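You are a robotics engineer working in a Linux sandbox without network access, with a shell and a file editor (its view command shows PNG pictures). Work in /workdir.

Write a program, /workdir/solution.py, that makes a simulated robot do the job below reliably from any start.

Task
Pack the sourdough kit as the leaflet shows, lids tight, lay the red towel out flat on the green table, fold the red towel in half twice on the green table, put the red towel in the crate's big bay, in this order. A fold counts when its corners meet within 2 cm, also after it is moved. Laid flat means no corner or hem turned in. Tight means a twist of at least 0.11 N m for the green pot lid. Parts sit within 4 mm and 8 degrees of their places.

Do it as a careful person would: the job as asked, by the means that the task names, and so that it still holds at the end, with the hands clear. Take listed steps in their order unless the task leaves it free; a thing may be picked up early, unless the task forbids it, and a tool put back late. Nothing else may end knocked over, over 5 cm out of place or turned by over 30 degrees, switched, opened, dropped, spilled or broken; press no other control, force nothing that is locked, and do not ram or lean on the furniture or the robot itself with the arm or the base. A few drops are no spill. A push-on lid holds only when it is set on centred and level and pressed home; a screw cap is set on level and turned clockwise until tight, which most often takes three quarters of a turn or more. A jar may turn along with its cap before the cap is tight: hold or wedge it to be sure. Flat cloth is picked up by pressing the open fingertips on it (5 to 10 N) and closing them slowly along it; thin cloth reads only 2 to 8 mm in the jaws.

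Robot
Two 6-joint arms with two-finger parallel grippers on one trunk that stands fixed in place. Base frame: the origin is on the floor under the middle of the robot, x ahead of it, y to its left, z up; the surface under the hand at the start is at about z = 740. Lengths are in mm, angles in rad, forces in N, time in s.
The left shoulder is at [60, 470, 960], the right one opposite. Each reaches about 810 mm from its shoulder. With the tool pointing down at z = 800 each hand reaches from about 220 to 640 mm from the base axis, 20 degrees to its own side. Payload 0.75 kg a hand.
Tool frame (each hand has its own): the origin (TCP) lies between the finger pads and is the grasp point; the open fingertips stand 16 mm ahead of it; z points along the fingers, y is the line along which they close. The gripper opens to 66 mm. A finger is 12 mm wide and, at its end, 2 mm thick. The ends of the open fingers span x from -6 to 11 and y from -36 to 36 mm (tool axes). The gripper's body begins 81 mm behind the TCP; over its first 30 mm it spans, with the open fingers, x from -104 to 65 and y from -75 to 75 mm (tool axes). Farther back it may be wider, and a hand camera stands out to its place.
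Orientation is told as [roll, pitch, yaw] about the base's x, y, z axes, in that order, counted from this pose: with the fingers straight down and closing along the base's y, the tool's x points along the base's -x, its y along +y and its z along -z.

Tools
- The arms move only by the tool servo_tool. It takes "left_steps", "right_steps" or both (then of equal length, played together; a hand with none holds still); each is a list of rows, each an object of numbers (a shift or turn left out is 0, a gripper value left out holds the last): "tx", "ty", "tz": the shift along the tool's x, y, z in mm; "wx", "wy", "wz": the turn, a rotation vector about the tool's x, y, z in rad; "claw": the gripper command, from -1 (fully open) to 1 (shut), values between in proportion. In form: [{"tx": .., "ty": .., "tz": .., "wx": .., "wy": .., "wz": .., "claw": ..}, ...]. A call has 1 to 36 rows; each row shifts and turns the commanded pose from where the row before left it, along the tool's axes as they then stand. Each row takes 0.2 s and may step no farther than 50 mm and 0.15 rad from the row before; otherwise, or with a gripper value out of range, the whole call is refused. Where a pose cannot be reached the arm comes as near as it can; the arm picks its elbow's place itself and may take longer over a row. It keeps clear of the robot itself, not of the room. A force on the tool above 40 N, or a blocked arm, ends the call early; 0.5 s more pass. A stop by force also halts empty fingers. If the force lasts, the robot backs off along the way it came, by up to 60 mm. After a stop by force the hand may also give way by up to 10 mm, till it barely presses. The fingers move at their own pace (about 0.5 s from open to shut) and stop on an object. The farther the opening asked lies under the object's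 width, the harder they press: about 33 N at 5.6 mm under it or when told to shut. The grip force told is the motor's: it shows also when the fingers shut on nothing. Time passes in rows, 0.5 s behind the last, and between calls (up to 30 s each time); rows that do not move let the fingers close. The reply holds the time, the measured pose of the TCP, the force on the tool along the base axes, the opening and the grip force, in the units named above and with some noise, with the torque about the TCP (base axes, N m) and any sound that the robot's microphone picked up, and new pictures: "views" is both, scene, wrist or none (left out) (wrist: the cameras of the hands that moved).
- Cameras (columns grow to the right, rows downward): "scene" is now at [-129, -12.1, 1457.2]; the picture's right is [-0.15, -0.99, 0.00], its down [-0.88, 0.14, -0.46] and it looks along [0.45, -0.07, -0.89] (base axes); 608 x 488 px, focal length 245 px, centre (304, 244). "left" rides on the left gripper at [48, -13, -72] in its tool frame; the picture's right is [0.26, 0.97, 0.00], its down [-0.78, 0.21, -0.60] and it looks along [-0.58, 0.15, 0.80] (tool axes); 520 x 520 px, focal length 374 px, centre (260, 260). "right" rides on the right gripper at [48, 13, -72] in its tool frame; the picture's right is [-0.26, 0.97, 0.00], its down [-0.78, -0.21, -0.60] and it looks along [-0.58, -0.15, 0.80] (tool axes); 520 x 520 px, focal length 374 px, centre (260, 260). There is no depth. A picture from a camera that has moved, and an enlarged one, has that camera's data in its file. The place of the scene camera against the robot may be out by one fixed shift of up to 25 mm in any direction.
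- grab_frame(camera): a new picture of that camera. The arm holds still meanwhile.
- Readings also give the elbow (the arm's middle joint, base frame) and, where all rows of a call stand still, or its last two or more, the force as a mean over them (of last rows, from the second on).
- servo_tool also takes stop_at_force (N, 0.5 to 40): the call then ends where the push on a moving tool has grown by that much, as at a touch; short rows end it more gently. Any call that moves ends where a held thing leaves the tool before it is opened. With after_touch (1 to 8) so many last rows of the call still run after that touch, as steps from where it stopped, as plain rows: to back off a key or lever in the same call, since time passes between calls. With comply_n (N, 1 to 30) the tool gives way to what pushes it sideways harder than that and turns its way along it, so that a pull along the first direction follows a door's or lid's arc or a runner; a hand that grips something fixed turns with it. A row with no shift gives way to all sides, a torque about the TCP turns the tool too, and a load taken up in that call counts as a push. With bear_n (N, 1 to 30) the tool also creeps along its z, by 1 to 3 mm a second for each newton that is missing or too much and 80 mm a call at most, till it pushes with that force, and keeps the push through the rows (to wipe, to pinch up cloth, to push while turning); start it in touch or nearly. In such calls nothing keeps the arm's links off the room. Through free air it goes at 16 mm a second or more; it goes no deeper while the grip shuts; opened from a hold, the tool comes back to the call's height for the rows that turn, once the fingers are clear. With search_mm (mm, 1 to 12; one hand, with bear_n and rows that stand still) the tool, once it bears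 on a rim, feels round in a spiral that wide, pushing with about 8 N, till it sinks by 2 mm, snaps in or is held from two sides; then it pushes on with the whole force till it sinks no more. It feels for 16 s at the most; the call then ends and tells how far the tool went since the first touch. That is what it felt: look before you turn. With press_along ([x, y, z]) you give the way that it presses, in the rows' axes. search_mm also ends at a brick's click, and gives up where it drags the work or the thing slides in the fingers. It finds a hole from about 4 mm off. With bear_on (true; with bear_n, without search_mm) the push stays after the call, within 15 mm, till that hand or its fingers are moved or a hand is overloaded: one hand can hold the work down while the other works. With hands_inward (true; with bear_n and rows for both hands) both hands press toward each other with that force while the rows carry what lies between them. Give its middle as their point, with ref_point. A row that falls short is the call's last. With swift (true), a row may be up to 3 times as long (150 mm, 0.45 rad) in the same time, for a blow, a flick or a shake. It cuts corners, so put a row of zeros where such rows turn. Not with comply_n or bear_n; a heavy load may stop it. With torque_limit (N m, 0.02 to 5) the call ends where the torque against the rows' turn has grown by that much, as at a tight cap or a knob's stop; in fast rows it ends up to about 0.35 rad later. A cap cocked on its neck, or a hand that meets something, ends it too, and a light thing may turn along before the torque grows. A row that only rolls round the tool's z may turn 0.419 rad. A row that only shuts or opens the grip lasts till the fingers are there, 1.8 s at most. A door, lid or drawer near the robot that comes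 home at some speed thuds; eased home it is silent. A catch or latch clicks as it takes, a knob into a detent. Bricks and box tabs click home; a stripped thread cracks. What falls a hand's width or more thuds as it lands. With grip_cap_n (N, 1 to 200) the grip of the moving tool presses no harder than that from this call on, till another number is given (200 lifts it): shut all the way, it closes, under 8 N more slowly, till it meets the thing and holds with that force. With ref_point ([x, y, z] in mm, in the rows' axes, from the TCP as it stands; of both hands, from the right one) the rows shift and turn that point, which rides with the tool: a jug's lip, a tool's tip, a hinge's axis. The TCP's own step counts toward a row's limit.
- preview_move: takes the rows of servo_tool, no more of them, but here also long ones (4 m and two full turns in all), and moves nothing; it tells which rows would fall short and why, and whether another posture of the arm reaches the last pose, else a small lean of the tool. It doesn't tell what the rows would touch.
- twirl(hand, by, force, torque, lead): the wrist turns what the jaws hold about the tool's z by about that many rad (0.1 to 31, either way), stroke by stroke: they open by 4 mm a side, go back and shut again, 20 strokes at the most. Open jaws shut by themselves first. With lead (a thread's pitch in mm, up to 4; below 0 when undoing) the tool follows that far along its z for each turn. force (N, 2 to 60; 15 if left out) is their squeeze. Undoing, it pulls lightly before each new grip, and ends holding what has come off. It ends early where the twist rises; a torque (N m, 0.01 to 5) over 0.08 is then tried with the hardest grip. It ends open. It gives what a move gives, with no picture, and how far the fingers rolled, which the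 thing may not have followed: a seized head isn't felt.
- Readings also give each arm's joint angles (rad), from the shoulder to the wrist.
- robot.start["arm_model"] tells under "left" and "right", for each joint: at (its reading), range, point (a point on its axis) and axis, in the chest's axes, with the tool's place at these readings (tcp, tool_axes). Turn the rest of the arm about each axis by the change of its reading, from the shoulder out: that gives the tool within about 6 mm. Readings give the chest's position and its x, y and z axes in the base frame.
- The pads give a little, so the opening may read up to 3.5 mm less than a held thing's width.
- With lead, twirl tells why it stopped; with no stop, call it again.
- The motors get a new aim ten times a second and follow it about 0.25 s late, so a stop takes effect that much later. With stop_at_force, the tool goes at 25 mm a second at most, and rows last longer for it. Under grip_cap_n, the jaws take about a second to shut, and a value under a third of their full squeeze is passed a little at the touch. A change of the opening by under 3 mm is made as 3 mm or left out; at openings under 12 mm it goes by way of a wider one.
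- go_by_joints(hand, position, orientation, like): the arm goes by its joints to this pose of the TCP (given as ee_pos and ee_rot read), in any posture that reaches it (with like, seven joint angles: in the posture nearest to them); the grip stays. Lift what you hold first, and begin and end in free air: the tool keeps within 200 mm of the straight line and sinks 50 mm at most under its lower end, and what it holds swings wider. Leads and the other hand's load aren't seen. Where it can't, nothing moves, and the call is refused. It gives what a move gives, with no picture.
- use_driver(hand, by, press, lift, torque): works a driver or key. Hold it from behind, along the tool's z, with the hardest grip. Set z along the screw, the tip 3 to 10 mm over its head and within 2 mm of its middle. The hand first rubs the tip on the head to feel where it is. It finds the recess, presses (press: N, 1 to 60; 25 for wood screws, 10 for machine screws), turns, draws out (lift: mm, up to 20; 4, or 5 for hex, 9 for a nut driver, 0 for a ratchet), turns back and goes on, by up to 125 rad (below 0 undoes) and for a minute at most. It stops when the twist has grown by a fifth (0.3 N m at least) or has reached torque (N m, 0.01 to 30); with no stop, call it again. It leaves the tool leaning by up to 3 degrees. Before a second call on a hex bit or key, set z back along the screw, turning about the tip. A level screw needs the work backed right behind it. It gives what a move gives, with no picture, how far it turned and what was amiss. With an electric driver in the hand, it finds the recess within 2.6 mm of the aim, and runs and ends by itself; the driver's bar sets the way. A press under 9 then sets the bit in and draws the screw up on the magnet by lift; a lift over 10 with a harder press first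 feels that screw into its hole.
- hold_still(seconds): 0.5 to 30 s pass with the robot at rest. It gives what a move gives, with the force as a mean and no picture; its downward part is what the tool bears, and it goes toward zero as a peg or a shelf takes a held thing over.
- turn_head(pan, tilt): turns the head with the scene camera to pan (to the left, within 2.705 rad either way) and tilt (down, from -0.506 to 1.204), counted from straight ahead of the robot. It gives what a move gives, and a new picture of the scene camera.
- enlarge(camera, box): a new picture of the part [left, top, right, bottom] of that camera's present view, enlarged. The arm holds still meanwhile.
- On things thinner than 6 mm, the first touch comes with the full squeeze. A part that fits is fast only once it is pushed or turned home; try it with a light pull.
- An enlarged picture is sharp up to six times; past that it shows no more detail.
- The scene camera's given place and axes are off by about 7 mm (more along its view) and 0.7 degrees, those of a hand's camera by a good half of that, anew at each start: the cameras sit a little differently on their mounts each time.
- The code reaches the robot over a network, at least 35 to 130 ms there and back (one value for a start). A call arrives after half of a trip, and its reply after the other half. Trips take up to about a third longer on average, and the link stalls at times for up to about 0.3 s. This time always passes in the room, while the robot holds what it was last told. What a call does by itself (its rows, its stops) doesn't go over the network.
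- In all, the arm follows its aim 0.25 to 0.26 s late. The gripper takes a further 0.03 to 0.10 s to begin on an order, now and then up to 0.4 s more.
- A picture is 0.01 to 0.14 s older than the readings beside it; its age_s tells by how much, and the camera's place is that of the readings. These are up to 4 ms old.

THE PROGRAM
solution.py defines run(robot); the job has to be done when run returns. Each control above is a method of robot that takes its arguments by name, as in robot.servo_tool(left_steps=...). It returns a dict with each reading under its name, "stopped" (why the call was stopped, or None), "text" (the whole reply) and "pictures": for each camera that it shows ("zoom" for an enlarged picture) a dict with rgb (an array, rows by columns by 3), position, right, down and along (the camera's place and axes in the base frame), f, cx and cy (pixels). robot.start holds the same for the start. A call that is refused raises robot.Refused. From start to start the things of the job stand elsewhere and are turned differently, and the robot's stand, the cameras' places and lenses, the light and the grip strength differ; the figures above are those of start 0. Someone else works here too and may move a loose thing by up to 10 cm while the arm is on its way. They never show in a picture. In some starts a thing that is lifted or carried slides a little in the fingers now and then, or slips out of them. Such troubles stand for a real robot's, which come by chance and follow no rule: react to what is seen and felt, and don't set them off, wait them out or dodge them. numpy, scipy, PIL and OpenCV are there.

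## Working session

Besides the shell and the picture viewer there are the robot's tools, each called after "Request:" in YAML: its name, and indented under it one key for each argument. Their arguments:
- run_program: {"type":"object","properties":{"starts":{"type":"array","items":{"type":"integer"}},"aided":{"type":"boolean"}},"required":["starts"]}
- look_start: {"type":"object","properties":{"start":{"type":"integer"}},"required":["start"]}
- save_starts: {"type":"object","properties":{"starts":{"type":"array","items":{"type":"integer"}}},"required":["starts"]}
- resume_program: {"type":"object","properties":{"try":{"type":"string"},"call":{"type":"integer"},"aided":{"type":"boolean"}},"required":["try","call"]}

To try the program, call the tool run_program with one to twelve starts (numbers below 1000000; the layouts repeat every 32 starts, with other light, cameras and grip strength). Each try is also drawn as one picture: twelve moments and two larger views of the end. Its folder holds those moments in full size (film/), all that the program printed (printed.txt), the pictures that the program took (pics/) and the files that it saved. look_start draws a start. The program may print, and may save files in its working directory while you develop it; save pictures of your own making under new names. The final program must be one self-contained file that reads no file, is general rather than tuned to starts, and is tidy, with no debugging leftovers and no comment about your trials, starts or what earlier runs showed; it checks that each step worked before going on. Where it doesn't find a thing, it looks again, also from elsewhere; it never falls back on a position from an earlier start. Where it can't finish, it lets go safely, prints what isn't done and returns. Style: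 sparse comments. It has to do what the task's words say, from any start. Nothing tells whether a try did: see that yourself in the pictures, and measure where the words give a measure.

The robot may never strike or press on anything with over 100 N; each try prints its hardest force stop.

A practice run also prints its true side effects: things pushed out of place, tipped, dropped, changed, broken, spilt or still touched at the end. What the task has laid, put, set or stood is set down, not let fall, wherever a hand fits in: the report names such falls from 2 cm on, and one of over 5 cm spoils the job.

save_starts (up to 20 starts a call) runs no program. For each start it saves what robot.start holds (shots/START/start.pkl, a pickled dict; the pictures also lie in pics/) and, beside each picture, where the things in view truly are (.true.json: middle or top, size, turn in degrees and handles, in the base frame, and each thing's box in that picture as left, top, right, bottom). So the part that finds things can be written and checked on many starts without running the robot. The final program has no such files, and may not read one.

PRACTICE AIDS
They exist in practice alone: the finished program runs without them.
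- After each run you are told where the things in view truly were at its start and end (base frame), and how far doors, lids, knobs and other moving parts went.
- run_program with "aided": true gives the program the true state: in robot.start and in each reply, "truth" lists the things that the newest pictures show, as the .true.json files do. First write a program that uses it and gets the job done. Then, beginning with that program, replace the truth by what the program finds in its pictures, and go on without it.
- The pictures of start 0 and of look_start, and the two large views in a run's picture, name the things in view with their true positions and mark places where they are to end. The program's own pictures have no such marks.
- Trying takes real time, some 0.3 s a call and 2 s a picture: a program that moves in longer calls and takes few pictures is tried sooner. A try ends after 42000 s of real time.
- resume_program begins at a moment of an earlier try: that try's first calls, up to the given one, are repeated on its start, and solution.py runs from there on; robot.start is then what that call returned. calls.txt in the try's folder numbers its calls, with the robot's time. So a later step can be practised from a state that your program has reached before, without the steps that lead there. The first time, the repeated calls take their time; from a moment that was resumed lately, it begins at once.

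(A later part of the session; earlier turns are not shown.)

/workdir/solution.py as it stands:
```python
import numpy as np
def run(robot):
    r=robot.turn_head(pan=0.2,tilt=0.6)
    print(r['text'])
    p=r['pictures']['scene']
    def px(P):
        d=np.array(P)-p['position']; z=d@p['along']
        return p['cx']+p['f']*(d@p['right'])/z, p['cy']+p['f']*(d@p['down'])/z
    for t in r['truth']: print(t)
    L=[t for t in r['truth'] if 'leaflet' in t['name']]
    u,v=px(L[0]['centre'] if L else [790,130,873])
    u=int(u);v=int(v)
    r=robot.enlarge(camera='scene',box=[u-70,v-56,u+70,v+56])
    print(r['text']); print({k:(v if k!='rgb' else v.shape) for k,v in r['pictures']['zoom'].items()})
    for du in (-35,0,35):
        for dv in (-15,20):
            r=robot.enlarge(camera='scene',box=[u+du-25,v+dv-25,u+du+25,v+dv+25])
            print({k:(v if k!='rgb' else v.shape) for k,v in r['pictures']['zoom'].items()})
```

View /workdir/v/a.png

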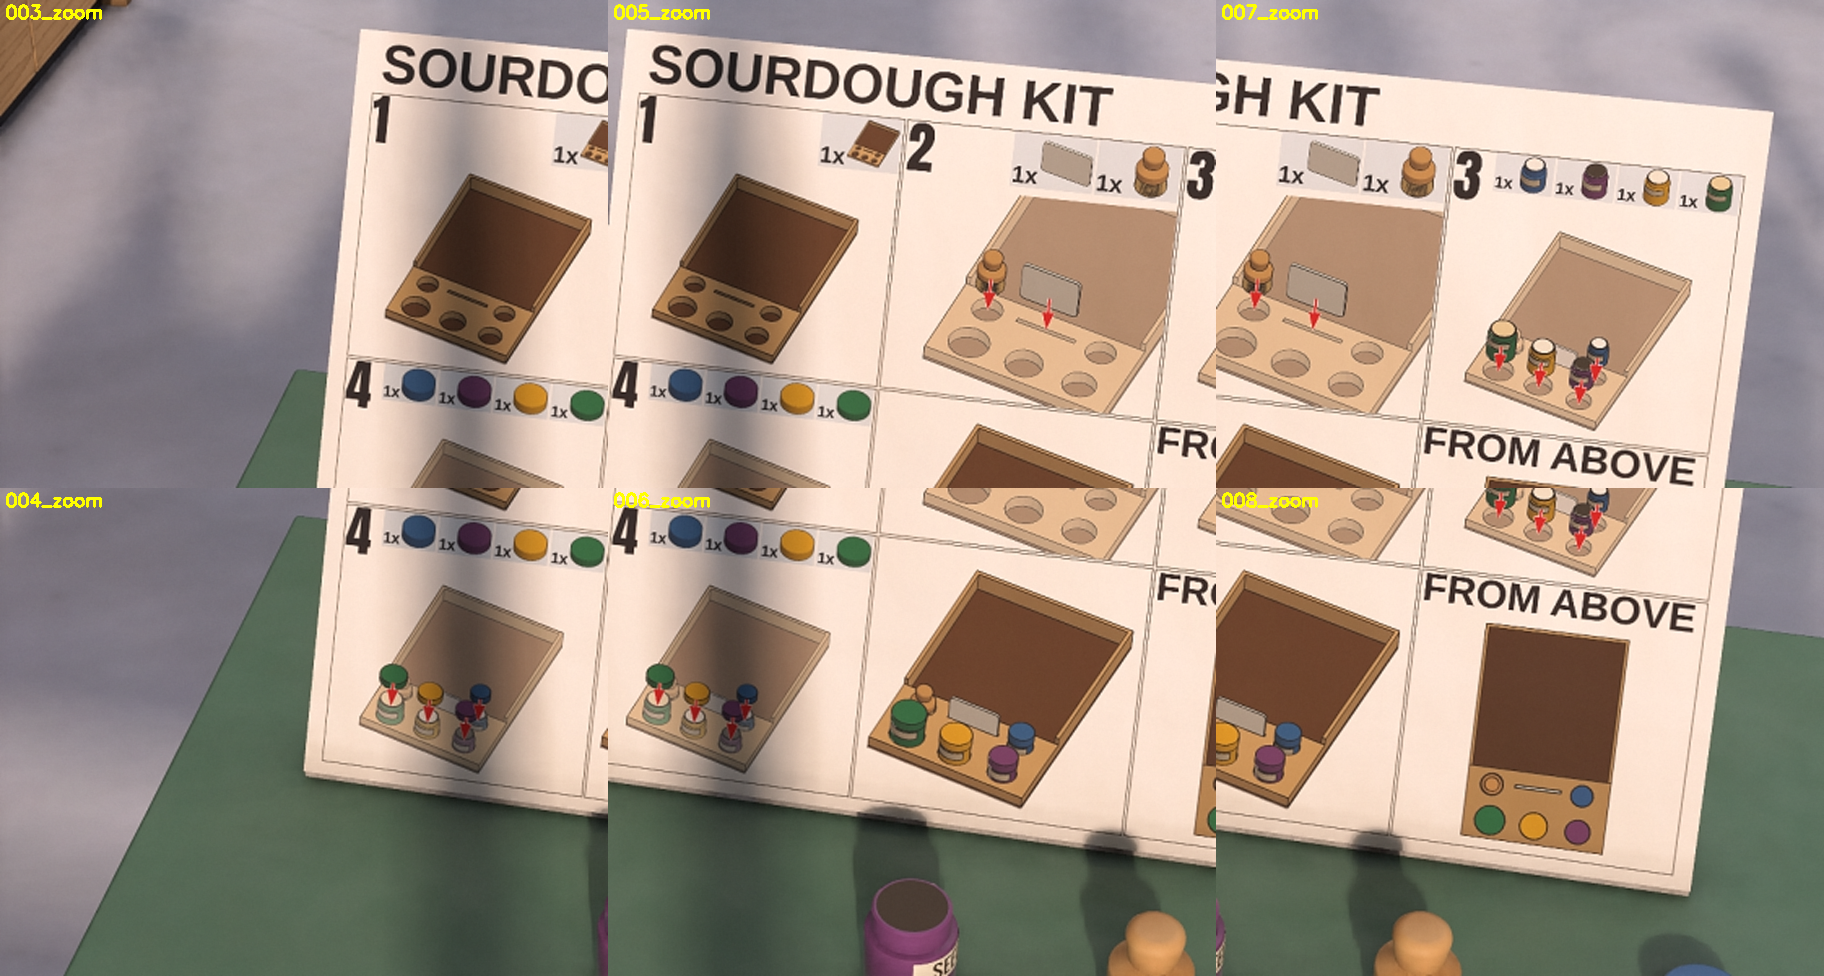

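View /workdir/runs/003_start15/film.png

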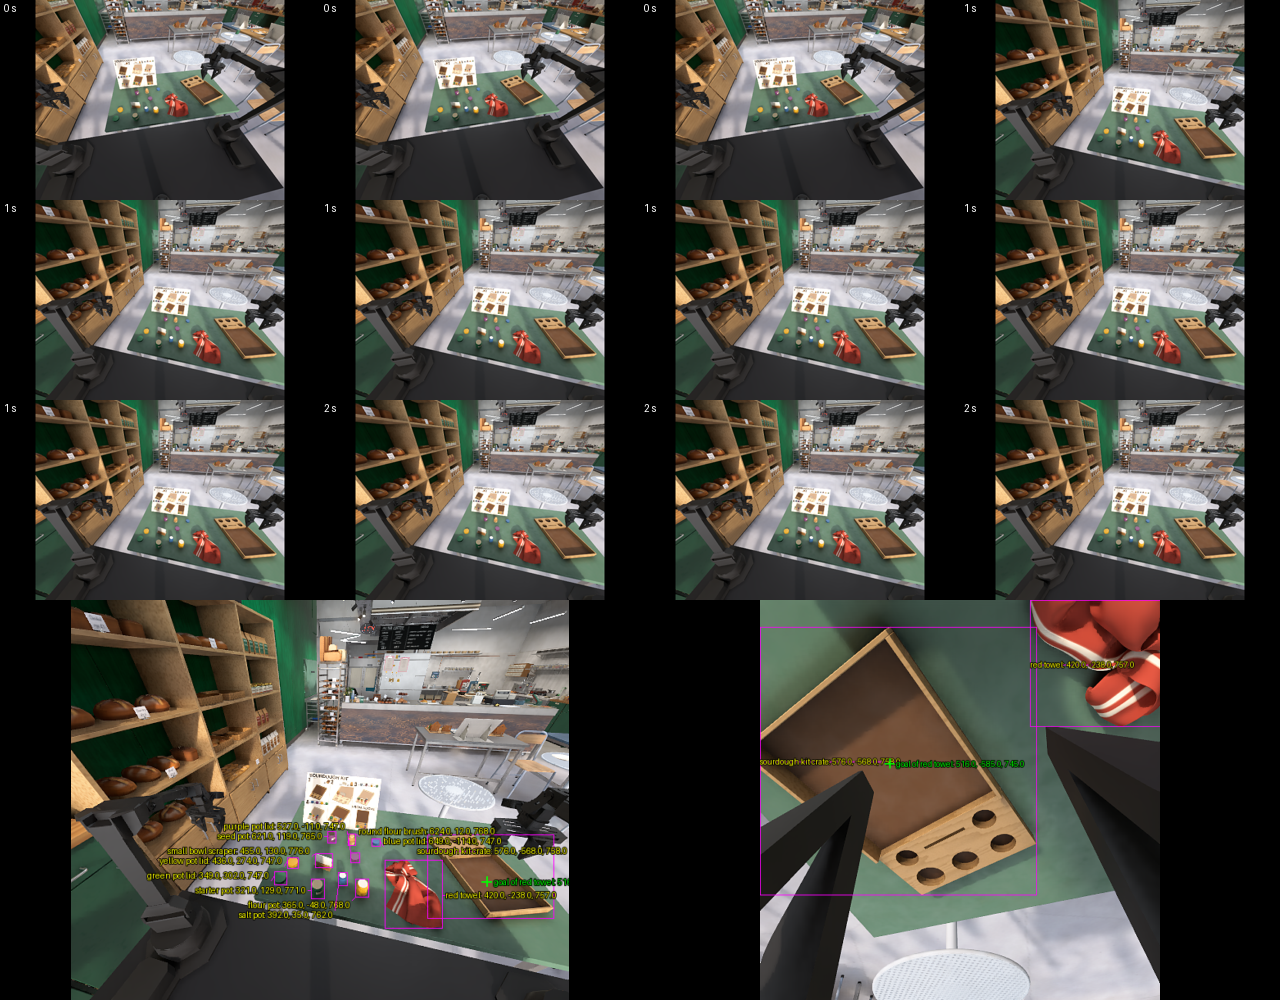

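```bash
cd /workdir; cat > camerr.py <<'E'
import json,numpy as np,pickle
from scipy.spatial.transform import Rotation as Ro
from scipy.optimize import least_squares
np.set_printoptions(precision=1,suppress=True,linewidth=200)
for i in range(32):
  s=pickle.load(open(f'shots/{i}/start.pkl','rb'))
  out=f'{i} '
  for c in ('scene','left'):
    p=s['pictures'][c]
    T=[t for t in json.load(open(f'shots/{i}/pics/000_{c}.true.json'))['things'] if 'box' in t and 'size' in t and 'leaflet' not in t['name']]
    H,W=p['rgb'].shape[:2]
    T=[t for t in T if t['box'][0]>0 and t['box'][1]>0 and t['box'][2]<W-1 and t['box'][3]<H-1]
    R=np.array([p['right'],p['down'],p['along']]).T
    def res(x):
        Rr=Ro.from_rotvec(np.radians(x[3:])).as_matrix()@R; P=p['position']+x[:3]
        r=[]
        for t in T:
            a=np.radians(t['yaw']); Rz=Ro.from_rotvec([0,0,a]).as_matrix()
            C=np.array([[i,j,k] for i in(-.5,.5) for j in(-.5,.5) for k in(-.5,.5)])*t['size']@Rz.T+t['centre']
            if 'pot' in t['name']:
                th=np.linspace(0,6.28,40);C=np.array([[np.cos(a)/2,np.sin(a)/2,k] for a in th for k in(-.5,.5)])*t['size']+t['centre']
            d=(C-P)@Rr; u=d[:,:2]/d[:,2:]*p['f']+[p['cx'],p['cy']]
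            b=np.array(t['box'])
            r+=list((u.min(0)+u.max(0))/2-(b[:2]+b[2:])/2)
        return np.r_[r,x[:3]/20,x[3:]/10]
    if len(T)>=4:
        o=least_squares(res,np.zeros(6)); out+=f"{c} f={p['f']} n={len(T)} {o.x} rms {np.sqrt((o.fun**2).mean()):.1f} | "
    else: out+=f"{c} f={p['f']} "
  print(out, s['pictures']['right']['f'], s['chest position'], s['pictures']['scene']['position'], s['head pan, tilt'])
E
python3 camerr.py
```

```text
0 scene f=244.9 n=12 [ -5.2  -7.5 -15.4  -0.2   1.4   0.2] rms 0.4 | left f=374.5 n=9 [  0.1 -17.6 -12.1   3.6  -3.7   1.7] rms 0.6 |  374.5 [0.1, 0.1, 960.0] [-129.   -12.1 1457.2] [-0.154, 1.093]
1 scene f=276.0 n=12 [ -3.  -12.7   2.9   0.7   0.    0.6] rms 0.5 | left f=374.5  374.5 [0.0, 0.0, 960.2] [-119.6    9.3 1465.1] [0.106, 0.997]
2 scene f=227.7 n=12 [-1.4  1.6 -5.3  0.5  0.4 -0. ] rms 0.5 | left f=374.5 n=9 [ 39.9 -50.2  11.5   6.9   6.3   8.5] rms 6.3 |  374.5 [0.1, 0.0, 959.9] [-123.7   -3.1 1460.9] [-0.037, 1.045]
3 scene f=268.3 n=12 [0.9 9.2 3.7 0.7 0.5 0.5] rms 0.5 | left f=374.5 n=10 [ 7.5  3.  -0.   0.5  0.  -0.4] rms 0.9 |  374.5 [0.1, -0.1, 960.0] [-117.    -4.1 1467.5] [-0.047, 0.97]
4 scene f=310.3 n=12 [  1.9   6.9 -10.4   0.    0.1  -0.1] rms 0.6 | left f=374.5 n=5 [ 1.7  1.4  5.2  3.7 -0.4 -1.4] rms 0.7 |  374.5 [0.0, -0.1, 959.8] [-123.9    1.6 1460.7] [0.019, 1.049]
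5 scene f=285.4 n=12 [10.2 -0.5  0.8 -0.5 -0.2 -0.6] rms 0.6 | left f=374.5  374.5 [0.0, 0.1, 960.0] [-118.1  -11.5 1466.9] [-0.127, 0.977]
6 scene f=230.6 n=11 [-9.7  3.7  7.6 -0.3 -0.   0.5] rms 0.3 | left f=374.5  374.5 [0.2, -0.3, 960.0] [ -97.    -0.5 1494.4] [-0.005, 0.703]
7 scene f=262.5 n=12 [  4.3 -10.6  -7.4  -0.1   0.8   0.8] rms 0.4 | left f=374.5 n=9 [-6.3  2.3  5.1  3.4 -2.2 -5. ] rms 4.7 |  374.5 [0.1, 0.1, 960.0] [-125.6   -9.5 1459.7] [-0.117, 1.061]
8 scene f=246.2 n=12 [12.7  5.8 -9.1 -0.   0.3  0.5] rms 0.5 | left f=374.5 n=10 [-9.2 25.7 40.4 -6.2  2.2  1. ] rms 5.0 |  374.5 [0.1, -0.1, 960.2] [-106.7  -12.4 1480.3] [-0.124, 0.836]
9 scene f=247.8 n=12 [ 16.2  -8.6 -20.7   0.6   0.2   0.8] rms 0.5 | left f=374.5 n=6 [ -5.5 -15.1  -4.5   2.1  -3.8  -0.4] rms 0.8 |  374.5 [-0.0, -0.2, 959.9] [ -99.4   -1.4 1490. ] [-0.012, 0.744]
10 scene f=271.7 n=12 [ 4.   7.9 -1.  -0.5  0.2  0.1] rms 0.4 | left f=374.5 n=7 [-2.3 -1.5  5.5 -1.1  1.4 -0.6] rms 2.1 |  374.5 [0.0, 0.1, 959.9] [-102.5   13.5 1486.5] [0.129, 0.777]
11 scene f=227.9 n=12 [  3.    9.5 -16.8  -1.1  -1.9   0.6] rms 0.7 | left f=374.5 n=5 [-19.9 -14.    6.6   1.6  -3.   -1.4] rms 3.0 |  374.5 [-0.2, 0.1, 960.0] [-105.1    1.4 1481.5] [0.014, 0.826]
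12 scene f=303.8 n=12 [-3.9  8.3 -6.4 -0.  -0.2  0.6] rms 0.6 | left f=374.5 n=8 [ 9.2  6.9 11.6  0.5  2.3  1. ] rms 2.8 |  374.5 [-0.0, -0.1, 960.0] [-124.1   -0.3 1460.6] [-0.003, 1.051]
13 scene f=235.1 n=12 [ 0.2 10.2 -6.6  0.4  0.8  0.3] rms 0.4 | left f=374.5 n=6 [ 6.7  6.  18.7 -3.3  4.6  0.4] rms 1.7 |  374.5 [0.0, -0.2, 960.1] [-102.2    6.9 1485.9] [0.066, 0.782]
14 scene f=271.8 n=12 [  1.6  11.8 -14.6  -0.7  -1.3  -0.5] rms 0.5 | left f=374.5 n=9 [  9.9 -11.9  15.    2.2   1.2  -2. ] rms 8.3 |  374.5 [-0.1, 0.0, 960.1] [-107.9    1.  1477.6] [0.01, 0.864]
15 scene f=228.4 n=11 [ 5.   9.6 -3.9 -0.   0.2  0.6] rms 0.3 | left f=374.5  374.5 [0.0, -0.0, 960.2] [-110.1  -17.1 1476.8] [-0.175, 0.871]
16 scene f=296.6 n=12 [-10.   -9.9   0.9   0.2   0.8  -0.5] rms 0.6 | left f=374.5 n=4 [12.9  2.8  3.4 -0.6  1.1 -2.8] rms 0.3 |  374.5 [-0.0, 0.1, 960.0] [-103.6    5.8 1483.8] [0.056, 0.803]
17 scene f=234.5 n=12 [ 8.3  4.3 -2.4 -0.1  0.5 -0.3] rms 0.5 | left f=374.5 n=9 [-10.3  23.7  -4.5  -2.6  -3.1  -6.8] rms 4.0 |  374.5 [0.0, -0.1, 960.1] [-121.    -7.7 1463.7] [-0.091, 1.014]
18 scene f=246.0 n=11 [-15.7 -10.    0.6   0.4   0.    1.2] rms 0.5 | left f=374.5 n=9 [ 35.1 -41.6  23.    5.8   5.2  -2.9] rms 3.2 |  374.5 [0.1, 0.0, 960.0] [-100.6   -5.6 1488.3] [-0.052, 0.759]
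19 scene f=268.7 n=12 [17.9  7.8 -6.6 -0.5  0.1 -0.1] rms 0.6 | left f=374.5 n=7 [ 0.2 -9.1 -5.   3.4  0.6  0.5] rms 1.0 |  374.5 [-0.1, -0.0, 959.8] [-111.6    8.4 1473.6] [0.087, 0.904]
20 scene f=230.6 n=12 [ 22.3   7.1 -15.    0.4   0.9   0.4] rms 0.6 | left f=374.5 n=6 [  6.4 -10.9  -0.1   0.8  -1.7  -5.3] rms 2.1 |  374.5 [-0.0, -0.2, 960.0] [-125.7   -8.8 1459.5] [-0.108, 1.063]
21 scene f=271.1 n=12 [ 3.4 20.7  4.2 -0.5  1.4 -0.3] rms 0.5 | left f=374.5 n=8 [-14.1  11.   -1.9  -3.6   0.5  -3. ] rms 2.2 |  374.5 [0.0, -0.0, 960.1] [-115.7  -14.3 1469.9] [-0.155, 0.944]
22 scene f=300.7 n=12 [  6.1 -13.   -0.6  -0.5  -0.3  -0. ] rms 0.8 | left f=374.5 n=7 [11.3  6.7  7.6 -1.7  1.  -1.6] rms 1.4 |  374.5 [0.0, -0.0, 959.9] [-122.5   -8.1 1462.4] [-0.096, 1.03]
23 scene f=244.7 n=12 [-11.4   5.9   2.9  -0.5  -0.7  -0.3] rms 0.3 | left f=374.5 n=10 [-1.6  7.5  7.9 -1.6  1.2  0.5] rms 2.9 |  374.5 [-0.1, 0.1, 959.9] [-122.9   -5.3 1461.8] [-0.063, 1.037]
24 scene f=229.2 n=12 [ 13.2 -10.   -6.8   0.2   0.1  -0.4] rms 0.5 | left f=374.5 n=7 [13.5 -8.5  4.3  0.7  4.2  3.6] rms 3.2 |  374.5 [0.1, 0.0, 960.2] [-128.9    7.1 1456.7] [0.091, 1.098]
25 scene f=268.1 n=12 [ -2.7  16.1 -13.7  -1.1  -0.7   0.5] rms 0.7 | left f=374.5 n=7 [-4.3 21.1  9.4 -1.3  2.3 -1. ] rms 1.7 |  374.5 [-0.1, 0.0, 960.0] [-110.1    6.1 1475.2] [0.063, 0.888]
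26 scene f=228.8 n=12 [  7.8   7.1 -18.7  -0.1  -0.7   0.1] rms 0.6 | left f=374.5 n=6 [  8.5 -29.  -11.5   7.1   1.4  -1.3] rms 1.4 |  374.5 [-0.0, -0.1, 960.0] [-126.2   -1.5 1458.8] [-0.019, 1.072]
27 scene f=237.4 n=11 [ 8.5  3.4 -9.2  0.1  0.  -0.4] rms 0.5 | left f=374.5 n=8 [ 1.2 -6.4  0.2  2.3  0.8 -0.1] rms 1.4 |  374.5 [-0.0, -0.1, 960.0] [-103.9  -15.6 1484.9] [-0.15, 0.792]
28 scene f=286.5 n=12 [-1.7 10.6 -6.2 -0.3  0.4 -0.2] rms 0.4 | left f=374.5 n=9 [-3.9  1.1 -6.1  1.4 -1.5 -3. ] rms 2.6 |  374.5 [0.1, 0.1, 960.0] [-100.7   -2.5 1487.9] [-0.024, 0.763]
29 scene f=243.6 n=12 [ 7.4  2.  -8.2  0.7 -0.5  0.2] rms 0.6 | left f=374.5  374.5 [-0.0, -0.2, 960.3] [-102.3    4.1 1485.5] [0.038, 0.785]
30 scene f=302.8 n=12 [-13.6  -2.5   7.9  -0.5  -0.   -0.2] rms 0.6 | left f=374.5 n=8 [ 15.7 -11.7   4.1  -0.    3.7   1.9] rms 4.4 |  374.5 [0.0, 0.0, 960.3] [-109.6   -1.8 1475.6] [-0.017, 0.883]
31 scene f=238.9 n=12 [-10.5   7.1   1.    0.5  -0.1   0.4] rms 0.5 | left f=374.5 n=9 [-5.5 -8.1  5.6  1.  -2.7 -0.5] rms 1.5 |  374.5 [-0.1, 0.1, 959.7] [-119.2  -12.6 1465.8] [-0.143, 0.988]
```

```bash
cd /workdir; mkdir -p dev; cat > dev/base0.py <<'E'
import numpy as np, pickle, time
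from scipy.spatial.transform import Rotation as Ro
np.set_printoptions(precision=1,suppress=True,linewidth=200)
R0=np.diag([-1.,1,-1])
def rot(rpy): return Ro.from_euler('xyz',rpy).as_matrix()@R0
def rpy(R): return Ro.from_matrix(R@R0).as_euler('xyz')
LOG=[]
class B:
    def __init__(s,robot):
        s.robot=robot; s.r=robot.start
    def call(s,name,**k):
        t=time.time()
        r=getattr(s.robot,name)(**k)
        if 'left_ee_pos' in r: s.r=r
        LOG.append((name,k,{a:b for a,b in r.items() if a!='pictures'},time.time()-t))
        return r
    def pose(s,h): return np.array(s.r[h+'_ee_pos']),rot(s.r[h+'_ee_rot'])
    def rows(s,p,R,p1,R1,step=40,turn=0.14,claw=None,n=None):
        w=Ro.from_matrix(R.T@R1).as_rotvec()
        n=n or max(1,int(np.ceil(max(np.linalg.norm(p1-p)/step,np.linalg.norm(w)/turn))))
        out=[]
        for i in range(n):
            Ri=R@Ro.from_rotvec(w*i/n).as_matrix()
            t=Ri.T@(p1-p)/n
            d=dict(zip(('tx','ty','tz','wx','wy','wz'),map(float,[*t,*(w/n)])))
            if claw is not None: d['claw']=claw
            out.append(d)
        return out
    def go(s,h,p1,e,step=40,claw=None,**k):
        p,R=s.pose(h); p1=np.array(p1,float)
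        r=s.call('servo_tool',**{h+'_steps':s.rows(p,R,p1,rot(e),step,claw=claw)},**k)
        s.show(h,f'go {p1} {np.degrees(e)}')
        return r
    def show(s,h,tag=''):
        r=s.r
        print(len(LOG),f"t={r['time_s']}",h,tag,'->',r[h+'_ee_pos'],np.degrees(r[h+'_ee_rot']),'F',r[h+'_ft_force'],r[h+'_ft_torque'],'w',r[h+'_grip_width'],r[h+'_grip_force'],r['stopped'],f'{LOG[-1][3]:.1f}s')
    def save(s): pickle.dump(LOG,open('log.pkl','wb'))
def px(p,P):
    d=np.array(P)-p['position']; z=d@p['along']
    return p['cx']+p['f']*(d@p['right'])/z, p['cy']+p['f']*(d@p['down'])/z
E
cat dev/base0.py > solution.py; cat >> solution.py <<'E'
def run(robot):
    b=B(robot)
    T={t['name']:t for t in robot.start['truth']}
    for h,sg in(('left',1),('right',-1)):
        b.go(h,[330,sg*560,1000],[0,0,0])
        for i in range(2):
            r=b.call('servo_tool',**{h+'_steps':[{}]*2}); b.show(h,'still')
        print(r['text'])
        for i in range(3):
            b.call('servo_tool',**{h+'_steps':[{'tx':1}]}); b.show(h,'tx 1')
        for i in range(5):
            b.call('servo_tool',**{h+'_steps':[{'ty':1}]}); b.show(h,'ty 1')
        for i in range(5):
            b.call('servo_tool',**{h+'_steps':[{'ty':-1}]}); b.show(h,'ty -1')
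        for i in range(3):
            b.call('servo_tool',**{h+'_steps':[{'tz':20},{'tz':-20}]}); b.show(h,'down up')
    r=b.call('turn_head',pan=0,tilt=0.85); p=r['pictures']['scene']
    for n,t in T.items():
        if 'centre' in t:
            u,v=px(p,t['centre']); k=3 if n in('red towel','sourdough kit crate') else 1
            b.call('enlarge',camera='scene',box=[int(u-20*k),int(v-16*k),int(u+20*k),int(v+16*k)]); print(n,len(LOG),LOG[-1][3])
    c=np.array(T['sourdough kit crate']['centre']); a=np.radians(T['sourdough kit crate']['yaw'])
    c=c-130*np.array([-np.sin(a),np.cos(a),0])
    for yaw in (0,0.8,1.6,0.8,0,-0.8,-1.6,-0.8,0):
        b.go('right',[c[0]+60*np.cos(yaw),c[1]+60*np.sin(yaw),930],[0,0,yaw],views='wrist')
    for d in ([40,0,0],[-40,0,0],[0,40,0],[0,-40,0],[0,0,40],[0,0,-40]):
        b.go('right',np.array([c[0]+60,c[1],930])+d,[0,0,0],views='wrist')
        b.go('right',np.array([c[0]+60,c[1],930]),[0,0,0],views='wrist')
    for e in ([.2,0,0],[-.2,0,0],[0,.2,0],[0,-.2,0]):
        b.go('right',np.array([c[0]+60,c[1],930]),e,views='wrist')
        b.go('right',np.array([c[0]+60,c[1],930]),[0,0,0],views='wrist')
    for cl in (-0.5,0,0.5,1):
        b.call('servo_tool',right_steps=[{'claw':cl}],views='wrist'); b.show('right','claw')
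    r=robot.preview_move(right_steps=[{'tx':-100}]*6); print(r)
    b.save()
E
```

```text
(no output)
```

Request:
run_program:
  starts: [0]
  aided: true

```text
start 0: the program ran to its end; ended at 81 s after 86 calls; force stops 0; side effects: none; picture: runs/004_start0/film.png
truly, at the start (base frame, mm): sourdough kit crate middle [567.0, -420.0, 758.0], turned -146.0 degrees; starter pot middle [504.0, 285.0, 771.0], turned 110.0 degrees; flour pot middle [333.0, 466.0, 768.0], turned -43.0 degrees; seed pot middle [601.0, 205.0, 765.0], turned 9.0 degrees; salt pot middle [330.0, 351.0, 762.0], turned -121.0 degrees; round flour brush middle [403.0, 417.0, 768.0], turned -93.0 degrees; small bowl scraper middle [411.0, 307.0, 776.0], turned -72.0 degrees; green pot lid middle [308.0, 278.0, 747.0], turned 84.0 degrees; yellow pot lid middle [496.0, 99.0, 747.0], turned 173.0 degrees; purple pot lid middle [533.0, 443.0, 747.0], turned -25.0 degrees; blue pot lid middle [357.0, 114.0, 747.0], turned 46.0 degrees; red towel middle [414.0, -28.0, 757.0], its own corners [[471.0, 8.0, 741.0], [531.0, -96.0, 743.0], [353.0, -21.0, 748.0], [348.0, 95.0, 752.0]], 26% lying open; green table top [600.0, -70.0, 740.0], turned -90.0 degrees; crate's big bay top [601.0, -472.0, 745.0], turned -146.0 degrees; scraper rest middle [411.0, 307.0, 749.0], turned -72.0 degrees
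truly, at the end (base frame, mm): sourdough kit crate middle [567.0, -420.0, 758.0], turned -146.0 degrees; starter pot middle [504.0, 285.0, 771.0], turned 110.0 degrees; flour pot middle [333.0, 466.0, 768.0], turned -43.0 degrees; seed pot middle [601.0, 205.0, 765.0], turned 9.0 degrees; salt pot middle [330.0, 351.0, 762.0], turned -121.0 degrees; round flour brush middle [403.0, 417.0, 768.0], turned -93.0 degrees; small bowl scraper middle [411.0, 307.0, 776.0], turned -72.0 degrees; green pot lid middle [308.0, 278.0, 747.0], turned 84.0 degrees; yellow pot lid middle [496.0, 99.0, 747.0], turned 173.0 degrees; purple pot lid middle [533.0, 443.0, 747.0], turned -25.0 degrees; blue pot lid middle [357.0, 114.0, 747.0], turned 46.0 degrees; red towel middle [414.0, -28.0, 757.0], its own corners [[471.0, 8.0, 741.0], [531.0, -96.0, 743.0], [353.0, -21.0, 748.0], [348.0, 95.0, 752.0]], 26% lying open; green table top [600.0, -70.0, 740.0], turned -90.0 degrees; crate's big bay top [601.0, -472.0, 745.0], turned -146.0 degrees; scraper rest middle [411.0, 307.0, 749.0], turned -72.0 degrees
 arm is stretched; short by 33.0 mm and 0.0 rad; no clear posture reaches the last pose from here)', 'right hand would fall short': 'row 1, 2, 3, 4, 5, 6 (row 1: the arm is stretched; short by 33.0 mm and 0.0 rad; no clear posture reaches the last pose from here)', 'truth': [{'name': 'sourdough kit crate', 'centre': [567.0, -420.0, 758.0], 'size': [252.0, 390.0, 36.0], 'yaw': -146.0, 'tilt': 0, 'foot_top_z': [740.0, 776.0]}, {'name': 'starter pot', 'centre': [504.0, 285.0, 771.0], 'size': [52.0, 52.0, 62.0], 'yaw': 110.0, 'tilt': 0, 'foot_top_z': [740.0, 802.0]}, {'name': 'flour pot', 'centre': [333.0, 466.0, 768.0], 'size': [47.0, 47.0, 56.0], 'yaw': -43.0, 'tilt': 0, 'foot_top_z':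 [740.0, 796.0]}, {'name': 'seed pot', 'centre': [601.0, 205.0, 765.0], 'size': [42.0, 42.0, 50.0], 'yaw': 9.0, 'tilt': 0, 'foot_top_z': [740.0, 790.0]}, {'name': 'salt pot', 'centre': [330.0, 351.0, 762.0], 'size': [37.0, 37.0, 44.0], 'yaw': -121.0, 'tilt': 0, 'foot_top_z': [740.0, 784.0]}, {'name': 'round flour brush', 'centre': [403.0, 417.0, 768.0], 'size': [38.0, 38.0, 56.0], 'yaw': -93.0, 'tilt': 0, 'foot_top_z': [740.0, 796.0]}, {'name': 'small bowl scraper', 'centre': [411.0, 307.0, 776.0], 'size': [80.0, 4.0, 60.0], 'yaw': -72.0, 'tilt': 0, 'foot_top_z': [746.0, 806.0]}, {'name': 'green pot lid', 'centre': [308.0, 278.0, 747.0], 'size': [54.0, 54.0, 15.0], 'yaw': 84.0, 'tilt': 0, 'foot_top_z': [740.0, 755.0]}, {'name': 'yellow pot lid', 'centre': [496.0, 99.0, 747.0], 'size': [49.0, 49.0, 15.0], 'yaw': 173.0, 'tilt': 0, 'foot_top_z': [740.0, 755.0]}, {'name': 'purple pot lid', 'centre': [533.0, 443.0, 747.0], 'size': [44.0, 44.0, 15.0], 'yaw': -25.0, 'tilt': 0, 'foot_top_z': [740.0, 755.0]}, {'name': 'blue pot lid', 'centre': [357.0, 114.0, 747.0], 'size': [39.0, 39.0, 15.0], 'yaw': 46.0, 'tilt': 0, 'foot_top_z': [740.0, 755.0]}, {'name': 'red towel', 'centre': [414.0, -28.0, 757.0], 'corners': [[525.0, -1.0, 756.0], [348.0, 95.0, 752.0], [273.0, -49.0, 745.0], [531.0, -96.0, 743.0]], 'top_z': 801.0, 'own_corners': [[471.0, 8.0, 741.0], [531.0, -96.0, 743.0], [353.0, -21.0, 748.0], [348.0, 95.0, 752.0]], 'lies_open': 0.26}, {'name': 'green table', 'top': [600.0, -70.0, 740.0], 'size': [1180.0, 680.0], 'yaw': -90.0}, {'name': "crate's big bay", 'top': [601.0, -472.0, 745.0], 'size': [236.0, 250.0], 'yaw': -146.0}, {'name': 'scraper rest', 'centre': [411.0, 307.0, 749.0], 'size': [80.0, 40.0, 18.0], 'yaw': -72.0, 'tilt': 0, 'foot_top_z': [740.0, 758.0]}], 'pictures':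 {}}
```

```bash
cd /workdir; d=$(ls -d runs/* | tail -1); echo $d; cat $d/printed.txt | cut -c1-220
```

```text
runs/004_start0
1 t=3.2 left go [ 330.  560. 1000.] [0. 0. 0.] -> [325.9, 555.0, 995.3] [-1.5  0.6  0.2] F [-3.7, -0.6, -2.2] [0.0, 0.09, 0.06] w 65.9 0.2 None 2.2s
2 t=4.2 left still -> [326.4, 555.1, 995.3] [-1.5  0.6  0.1] F [-4.3, -2.5, -0.9] [-0.01, 0.09, 0.04] w 65.9 0.0 None 0.7s
3 t=5.2 left still -> [326.4, 555.1, 995.3] [-1.5  0.6  0.1] F [-4.2, -2.2, -2.0] [0.04, 0.12, 0.05] w 65.9 0.2 None 0.7s
time_s: 5.2
left_ee_pos: [326.4, 555.1, 995.3]
left_ee_rot: [-0.026, 0.01, 0.002]
left_ft_force: [-4.2, -2.2, -2.0]
left_mean force: [-4.35, -2.16, -1.61]
left_ft_torque: [0.04, 0.12, 0.05]
left_grip_width: 65.9
left_grip_force: 0.2
left_joint angles: [-0.326, -0.223, 0.0, 2.033, 0.023, 1.351, -0.33]
left_elbow: [52.0, 467.0, 1266.1]
right_ee_pos: [399.0, -215.9, 1013.8]
right_ee_rot: [-0.014, 0.016, 0.002]
right_ft_force: [1.2, 1.1, 1.0]
right_mean force: [1.14, 0.83, 0.25]
right_ft_torque: [-0.04, 0.04, 0.03]
right_grip_width: 65.9
right_grip_force: 0.0
right_joint angles: [0.644, 0.239, 0.0, 1.412, 0.0, 1.511, 0.641]
right_elbow: [163.0, -393.0, 1237.1]
left joints allow a turn about the tool's z of: [2.618, -3.316]
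chest position: [0.1, 0.1, 960.0]
chest axes: [[1.0, 0.0, 0.0], [0.0, 1.0, 0.0], [0.0, 0.0, 1.0]]
head pan, tilt: [-0.154, 1.093]
4 t=6.0 left tx 1 -> [326.7, 555.4, 994.9] [-1.5  0.4  0. ] F [-1.5, -1.8, 0.3] [0.08, 0.11, 0.04] w 65.9 0.0 None 0.7s
5 t=6.8 left tx 1 -> [326.6, 555.9, 994.9] [-1.5  0.4  0. ] F [-0.8, -1.7, 0.2] [0.04, 0.12, 0.06] w 65.9 0.1 None 0.5s
6 t=7.6 left tx 1 -> [326.6, 555.9, 994.9] [-1.5  0.4  0. ] F [2.2, -0.3, 0.2] [0.0, 0.06, 0.09] w 65.9 0.2 None 0.5s
7 t=8.4 left ty 1 -> [326.2, 556.9, 995.0] [-1.5  0.4  0. ] F [1.3, -0.6, 1.1] [-0.01, 0.07, 0.03] w 65.9 0.1 None 0.5s
8 t=9.3 left ty 1 -> [325.7, 558.7, 995.1] [-1.5  0.4  0. ] F [0.3, 0.2, 0.2] [0.04, 0.06, 0.06] w 65.9 0.0 None 0.5s
9 t=10.1 left ty 1 -> [325.6, 559.1, 995.1] [-1.5  0.4  0. ] F [-0.1, -1.4, 0.1] [0.0, 0.06, 0.06] w 65.9 0.1 None 0.6s
10 t=10.9 left ty 1 -> [325.2, 559.8, 995.2] [-1.5  0.4  0. ] F [-1.3, -1.0, 1.2] [0.03, 0.1, 0.05] w 65.9 0.1 None 0.6s
11 t=11.7 left ty 1 -> [324.8, 561.4, 995.3] [-1.5  0.4  0.1] F [-2.0, -2.4, -0.5] [0.0, 0.06, 0.07] w 65.9 0.1 None 0.7s
12 t=12.5 left ty -1 -> [324.8, 561.4, 995.3] [-1.5  0.4  0.1] F [-0.8, -0.6, -0.2] [0.04, 0.09, -0.03] w 65.9 0.0 None 0.5s
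13 t=13.3 left ty -1 -> [324.8, 561.4, 995.3] [-1.5  0.4  0.1] F [-0.9, -0.9, -1.1] [-0.01, 0.08, -0.04] w 65.9 0.1 None 0.6s
14 t=14.2 left ty -1 -> [324.8, 561.4, 995.3] [-1.5  0.4  0.1] F [-0.4, 0.9, 0.2] [-0.01, 0.1, -0.04] w 65.9 0.1 None 0.5s
15 t=15.0 left ty -1 -> [324.8, 561.4, 995.3] [-1.5  0.4  0.2] F [0.6, -0.2, 1.2] [0.05, 0.06, -0.09] w 65.9 0.2 None 0.5s
16 t=15.8 left ty -1 -> [324.8, 561.2, 995.3] [-1.5  0.4  0.2] F [0.6, 1.7, 0.7] [0.03, 0.07, -0.05] w 65.9 0.1 None 0.5s
17 t=16.8 left down up -> [323.3, 559.4, 989.2] [-1.7  1.   0.2] F [-0.6, 1.3, -3.1] [0.07, -0.09, -0.05] w 65.9 0.0 None 0.7s
18 t=17.8 left down up -> [323.9, 559.9, 990.1] [-1.7  1.   0.2] F [-0.4, 0.4, -2.2] [0.02, -0.07, -0.01] w 65.9 0.1 None 0.8s
19 t=18.8 left down up -> [325.1, 560.2, 991.3] [-1.7  0.9  0.2] F [-1.4, -0.4, -3.5] [0.08, -0.06, 0.0] w 65.9 0.1 None 0.7s
20 t=21.2 right go [ 330. -560. 1000.] [0. 0. 0.] -> [332.2, -558.1, 999.9] [ 0.8 -0.2 -0.2] F [2.6, -1.1, 1.9] [0.0, 0.07, -0.07] w 65.9 0.1 None 1.6s
21 t=22.3 right still -> [332.2, -558.1, 999.8] [ 0.9 -0.2 -0.1] F [3.0, 0.3, 2.9] [0.01, 0.09, -0.04] w 65.9 0.1 None 0.7s
22 t=23.3 right still -> [332.2, -558.1, 999.8] [ 0.9 -0.2 -0.1] F [2.7, -0.8, 2.5] [-0.01, 0.09, -0.09] w 65.9 0.0 None 0.8s
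time_s: 23.3
left_ee_pos: [325.1, 560.1, 991.7]
left_ee_rot: [-0.03, 0.016, 0.003]
left_ft_force: [-1.6, -0.1, -2.3]
left_mean force: [-1.16, 0.02, -3.0]
left_ft_torque: [0.01, -0.06, 0.02]
left_grip_width: 65.9
left_grip_force: 0.1
left_joint angles: [-0.344, -0.215, 0.0, 2.037, 0.023, 1.344, -0.347]
left_elbow: [55.2, 467.9, 1265.8]
right_ee_pos: [332.2, -558.1, 999.8]
right_ee_rot: [0.016, -0.003, -0.002]
right_ft_force: [2.7, -0.8, 2.5]
right_mean force: [2.7, 0.23, 2.3]
right_ft_torque: [-0.01, 0.09, -0.09]
right_grip_width: 65.9
right_grip_force: 0.0
right_joint angles: [-0.323, -0.216, 0.0, 2.011, 0.016, 1.351, -0.326]
right_elbow: [53.9, -467.9, 1266.0]
right joints allow a turn about the tool's z of: [3.316, -2.618]
chest position: [0.1, 0.1, 960.0]
chest axes: [[1.0, 0.0, 0.0], [0.0, 1.0, 0.0], [0.0, 0.0, 1.0]]
head pan, tilt: [-0.154, 1.093]
23 t=24.1 right tx 1 -> [331.2, -557.6, 998.3] [1.  0.1 0. ] F [4.2, -0.8, 2.0] [0.04, 0.11, -0.05] w 65.9 0.0 None 0.5s
24 t=24.9 right tx 1 -> [329.7, -557.2, 996.6] [1.  0.3 0. ] F [5.7, -0.7, 1.6] [-0.02, 0.1, -0.06] w 65.9 0.1 None 0.5s
25 t=25.7 right tx 1 -> [328.8, -557.7, 997.0] [1.  0.2 0. ] F [5.9, -2.1, 1.3] [-0.02, 0.04, -0.07] w 65.9 0.1 None 0.5s
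26 t=26.5 right ty 1 -> [328.7, -557.6, 997.2] [1.  0.2 0. ] F [5.8, -1.6, 1.0] [-0.04, 0.01, 0.01] w 65.9 0.1 None 0.5s
27 t=27.3 right ty 1 -> [328.7, -557.6, 997.2] [1.  0.2 0. ] F [6.7, -1.2, 0.4] [-0.06, 0.0, 0.0] w 65.9 0.0 None 0.5s
28 t=28.1 right ty 1 -> [327.1, -557.2, 996.5] [1.  0.3 0. ] F [5.5, -2.2, 1.7] [-0.03, 0.09, 0.07] w 65.9 0.0 None 0.6s
29 t=28.9 right ty 1 -> [327.3, -556.4, 996.7] [ 1.   0.3 -0.3] F [4.9, -3.0, 1.2] [-0.05, 0.05, 0.09] w 65.9 0.0 None 0.5s
30 t=29.8 right ty 1 -> [327.3, -556.4, 996.7] [ 1.   0.3 -0.3] F [4.7, -2.7, 0.3] [-0.04, 0.08, 0.06] w 65.9 0.1 None 0.5s
31 t=30.6 right ty -1 -> [327.3, -556.4, 996.7] [ 1.   0.3 -0.3] F [5.4, -2.3, 0.5] [-0.03, 0.01, 0.09] w 65.9 0.1 None 0.5s
32 t=31.5 right ty -1 -> [327.5, -556.5, 996.6] [ 1.   0.2 -0.3] F [4.6, -1.8, 1.1] [-0.04, 0.0, -0.03] w 65.9 0.1 None 0.6s
33 t=32.3 right ty -1 -> [327.5, -556.5, 996.6] [ 1.   0.2 -0.3] F [3.3, -0.6, 0.4] [-0.07, -0.05, -0.06] w 65.9 0.1 None 0.5s
34 t=33.1 right ty -1 -> [327.5, -556.6, 996.6] [ 1.   0.2 -0.1] F [2.3, -0.2, 0.5] [-0.1, -0.01, -0.05] w 65.9 0.1 None 0.5s
35 t=33.9 right ty -1 -> [327.4, -556.8, 996.6] [1.  0.2 0. ] F [1.0, 0.4, 0.2] [-0.03, 0.08, -0.01] w 65.9 0.1 None 0.7s
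36 t=34.9 right down up -> [325.2, -556.8, 992.2] [1.2 0.8 0. ] F [0.4, 0.5, -3.6] [-0.07, -0.04, 0.0] w 65.9 0.1 None 0.7s
37 t=35.9 right down up -> [324.7, -556.4, 993.2] [1.3 0.9 0.1] F [0.2, 1.3, -3.4] [-0.06, -0.02, -0.07] w 65.9 0.0 None 0.7s
38 t=37.1 right down up -> [323.9, -556.7, 993.1] [1.4 0.8 0.2] F [0.6, 1.0, -3.7] [-0.08, -0.06, -0.01] w 65.9 0.0 None 0.8s
sourdough kit crate 40 0.50118088722229
starter pot 41 0.455075740814209
flour pot 42 0.4189889430999756
seed pot 43 0.4410371780395508
salt pot 44 0.39554738998413086
round flour brush 45 0.4240899085998535
small bowl scraper 46 0.41375231742858887
green pot lid 47 0.38149070739746094
yellow pot lid 48 0.43621397018432617
purple pot lid 49 0.40052080154418945
blue pot lid 50 0.39298391342163086
red towel 51 0.4179396629333496
scraper rest 52 0.4091789722442627
53 t=42.3 right go [ 554.3 -312.2  930. ] [0. 0. 0.] -> [556.0, -319.3, 933.5] [-0.7 -0.3  0. ] F [-10.1, -3.1, -1.8] [0.01, -0.03, 0.06] w 65.9 0.0 None 1.9s
54 t=44.1 right go [ 536.1 -269.2  930. ] [ 0.   0.  45.8] -> [541.3, -268.6, 932.5] [-0.6 -0.3 45.1] F [0.1, 0.7, 2.1] [-0.08, 0.01, -0.04] w 65.9 0.0 None 1.6s
55 t=45.9 right go [ 492.6 -252.3  930. ] [ 0.   0.  91.7] -> [492.6, -252.6, 918.7] [ 0.8  0.6 91.4] F [8.0, 5.1, 0.1] [0.02, 0.11, -0.07] w 65.9 0.1 None 1.7s
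56 t=47.9 right go [ 536.1 -269.2  930. ] [ 0.   0.  45.8] -> [532.3, -265.7, 939.9] [ 0.  -0.7 47.3] F [-8.4, -3.4, -1.5] [0.01, -0.09, 0.06] w 65.9 0.0 None 1.6s
57 t=49.7 right go [ 554.3 -312.2  930. ] [0. 0. 0.] -> [554.6, -311.6, 929.6] [-0.1  0.1 -0.1] F [-10.7, -3.5, -1.6] [0.06, -0.08, 0.08] w 65.9 0.1 None 1.6s
58 t=51.5 right go [ 536.1 -355.3  930. ] [  0.    0.  -45.8] -> [537.5, -354.4, 922.1] [ -0.4   0.4 -45.7] F [7.8, 1.7, -1.1] [0.02, -0.06, 0.06] w 65.9 0.1 None 1.6s
59 t=53.3 right go [ 492.6 -372.2  930. ] [  0.    0.  -91.7] -> [492.4, -371.2, 931.8] [  0.1   0.3 -91.4] F [8.5, 2.1, 0.3] [0.03, 0.12, 0.05] w 65.9 0.1 None 1.7s
60 t=55.1 right go [ 536.1 -355.3  930. ] [  0.    0.  -45.8] -> [533.8, -362.8, 936.5] [  0.4  -0.1 -47.3] F [-7.9, -2.1, -1.1] [0.04, -0.02, -0.1] w 65.9 0.1 None 1.7s
61 t=56.9 right go [ 554.3 -312.2  930. ] [0. 0. 0.] -> [555.0, -312.4, 929.5] [-0.3  0.  -0.2] F [-9.4, -2.7, -0.9] [-0.02, -0.11, -0.03] w 65.9 0.0 None 1.7s
62 t=57.8 right go [ 594.3 -312.2  930. ] [0. 0. 0.] -> [590.9, -306.2, 928.9] [-0.3  0.1  1. ] F [-11.2, -3.9, -1.4] [0.03, 0.0, -0.07] w 65.9 0.1 None 1.0s
63 t=58.6 right go [ 554.3 -312.2  930. ] [0. 0. 0.] -> [562.1, -314.2, 922.9] [0.  0.5 0. ] F [10.4, 2.7, 0.3] [-0.07, 0.02, 0.07] w 65.9 0.1 None 1.0s
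64 t=59.7 right go [ 514.3 -312.2  930. ] [0. 0. 0.] -> [512.4, -314.0, 929.6] [ 0.1  0.2 -0.3] F [10.0, 3.5, 0.2] [0.0, 0.06, 0.03] w 65.9 0.0 None 1.2s
65 t=60.8 right go [ 554.3 -312.2  930. ] [0. 0. 0.] -> [549.8, -308.5, 938.6] [ 0.3 -0.7  0.2] F [-8.7, -2.7, -2.5] [0.02, -0.07, -0.07] w 65.9 0.1 None 1.1s
66 t=61.6 right go [ 554.3 -272.2  930. ] [0. 0. 0.] -> [555.4, -273.9, 931.1] [-0.3  0.   0.4] F [-11.7, -4.2, -1.6] [-0.08, -0.05, 0.08] w 65.9 0.0 None 1.1s
67 t=62.4 right go [ 554.3 -312.2  930. ] [0. 0. 0.] -> [557.9, -313.4, 919.8] [-0.2  0.5 -0.7] F [11.8, 3.0, 0.2] [0.01, 0.03, -0.05] w 65.9 0.0 None 1.0s
68 t=63.4 right go [ 554.3 -352.2  930. ] [0. 0. 0.] -> [552.6, -350.3, 928.3] [ 0.3  0.2 -0.1] F [11.5, 2.6, -0.5] [-0.06, 0.1, -0.03] w 65.9 0.0 None 1.1s
69 t=64.2 right go [ 554.3 -312.2  930. ] [0. 0. 0.] -> [551.2, -312.1, 939.1] [ 0.  -0.8  0.8] F [-9.4, -2.2, -2.0] [-0.01, -0.04, 0.01] w 65.9 0.1 None 1.1s
70 t=65.1 right go [ 554.3 -312.2  970. ] [0. 0. 0.] -> [554.1, -311.3, 971.3] [-0.1 -0.1  0.4] F [-11.3, -3.8, -1.8] [-0.04, -0.03, 0.07] w 65.9 0.0 None 1.0s
71 t=66.1 right go [ 554.3 -312.2  930. ] [0. 0. 0.] -> [557.0, -310.5, 935.4] [ 0.2 -0.5 -0.2] F [0.9, -0.4, 2.8] [-0.07, 0.04, 0.09] w 65.9 0.0 None 1.1s
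72 t=67.1 right go [ 554.3 -312.2  890. ] [0. 0. 0.] -> [554.3, -312.8, 889.5] [ 0.1 -0.3 -0.3] F [1.5, 0.1, 2.9] [0.03, 0.08, 0.01] w 65.9 0.0 None 1.2s
73 t=68.1 right go [ 554.3 -312.2  930. ] [0. 0. 0.] -> [551.2, -312.9, 914.7] [-0.4  1.9 -0.2] F [-2.2, -0.8, -2.6] [-0.02, -0.08, -0.09] w 65.9 0.1 None 1.1s
74 t=69.2 right go [ 554.3 -312.2  930. ] [11.5  0.   0. ] -> [558.4, -314.0, 930.7] [10.9 -0.1 -0.2] F [12.6, 3.3, 0.6] [-0.07, 0.09, -0.02] w 65.9 0.0 None 1.0s
75 t=70.2 right go [ 554.3 -312.2  930. ] [0. 0. 0.] -> [551.6, -312.4, 938.1] [ 1.  -0.6  0. ] F [-8.3, -3.3, -2.3] [0.08, -0.06, 0.07] w 65.9 0.0 None 1.1s
76 t=71.2 right go [ 554.3 -312.2  930. ] [-11.5   0.    0. ] -> [554.2, -313.2, 931.3] [-11.4  -0.4   0.3] F [-9.4, -4.4, -1.4] [0.05, -0.03, 0.06] w 65.9 0.0 None 1.1s
77 t=72.2 right go [ 554.3 -312.2  930. ] [0. 0. 0.] -> [557.0, -311.4, 920.1] [-1.1  1.2 -0.5] F [11.4, 3.9, -0.2] [-0.06, 0.07, -0.06] w 65.9 0.1 None 1.2s
78 t=73.5 right go [ 554.3 -312.2  930. ] [ 0.  11.5  0. ] -> [551.6, -311.4, 940.6] [ 0.5 10.2  0.3] F [-12.9, -3.5, -3.0] [-0.05, -0.11, -0.07] w 65.9 0.1 None 1.2s
79 t=74.5 right go [ 554.3 -312.2  930. ] [0. 0. 0.] -> [556.6, -314.6, 920.5] [ 0.2  1.4 -0.1] F [11.7, 2.5, 0.8] [0.02, 0.05, 0.0] w 65.9 0.0 None 1.1s
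80 t=75.5 right go [ 554.3 -312.2  930. ] [  0.  -11.5   0. ] -> [554.9, -312.0, 930.5] [ -0.2 -11.6   0.1] F [10.0, 4.3, 0.3] [0.03, 0.01, 0.05] w 65.9 0.0 None 1.2s
81 t=76.5 right go [ 554.3 -312.2  930. ] [0. 0. 0.] -> [550.2, -310.1, 938.8] [ 0.  -1.4  0.2] F [-9.4, -2.6, -1.0] [-0.08, -0.04, -0.04] w 65.9 0.0 None 1.1s
82 t=77.5 right claw -> [550.7, -309.4, 938.0] [ 0.  -0.9  0.3] F [-10.8, -3.0, -2.4] [-0.02, -0.1, -0.05] w 50.0 0.1 None 1.1s
83 t=78.6 right claw -> [550.9, -309.3, 938.0] [ 0.  -1.   0.3] F [-6.6, -0.5, -1.0] [0.0, 0.07, -0.07] w 33.1 0.1 None 1.0s
84 t=79.6 right claw -> [551.0, -309.3, 938.0] [ 0.  -1.   0.3] F [-6.7, -1.6, -1.1] [-0.02, 0.1, -0.07] w 16.9 0.1 None 1.0s
85 t=80.4 right claw -> [551.2, -309.3, 938.0] [ 0.  -1.   0.4] F [-5.6, -2.2, 0.5] [-0.01, 0.13, -0.08] w 0.0 26.3 None 1.0s
{'stopped': None, 'text': 'right hand would fall short: row 1, 2, 3, 4, 5, 6 (row 1: the arm is stretched; short by 33.0 mm and 0.0 rad; no clear posture reaches the last pose from here)', 'right hand would fall short': 
```

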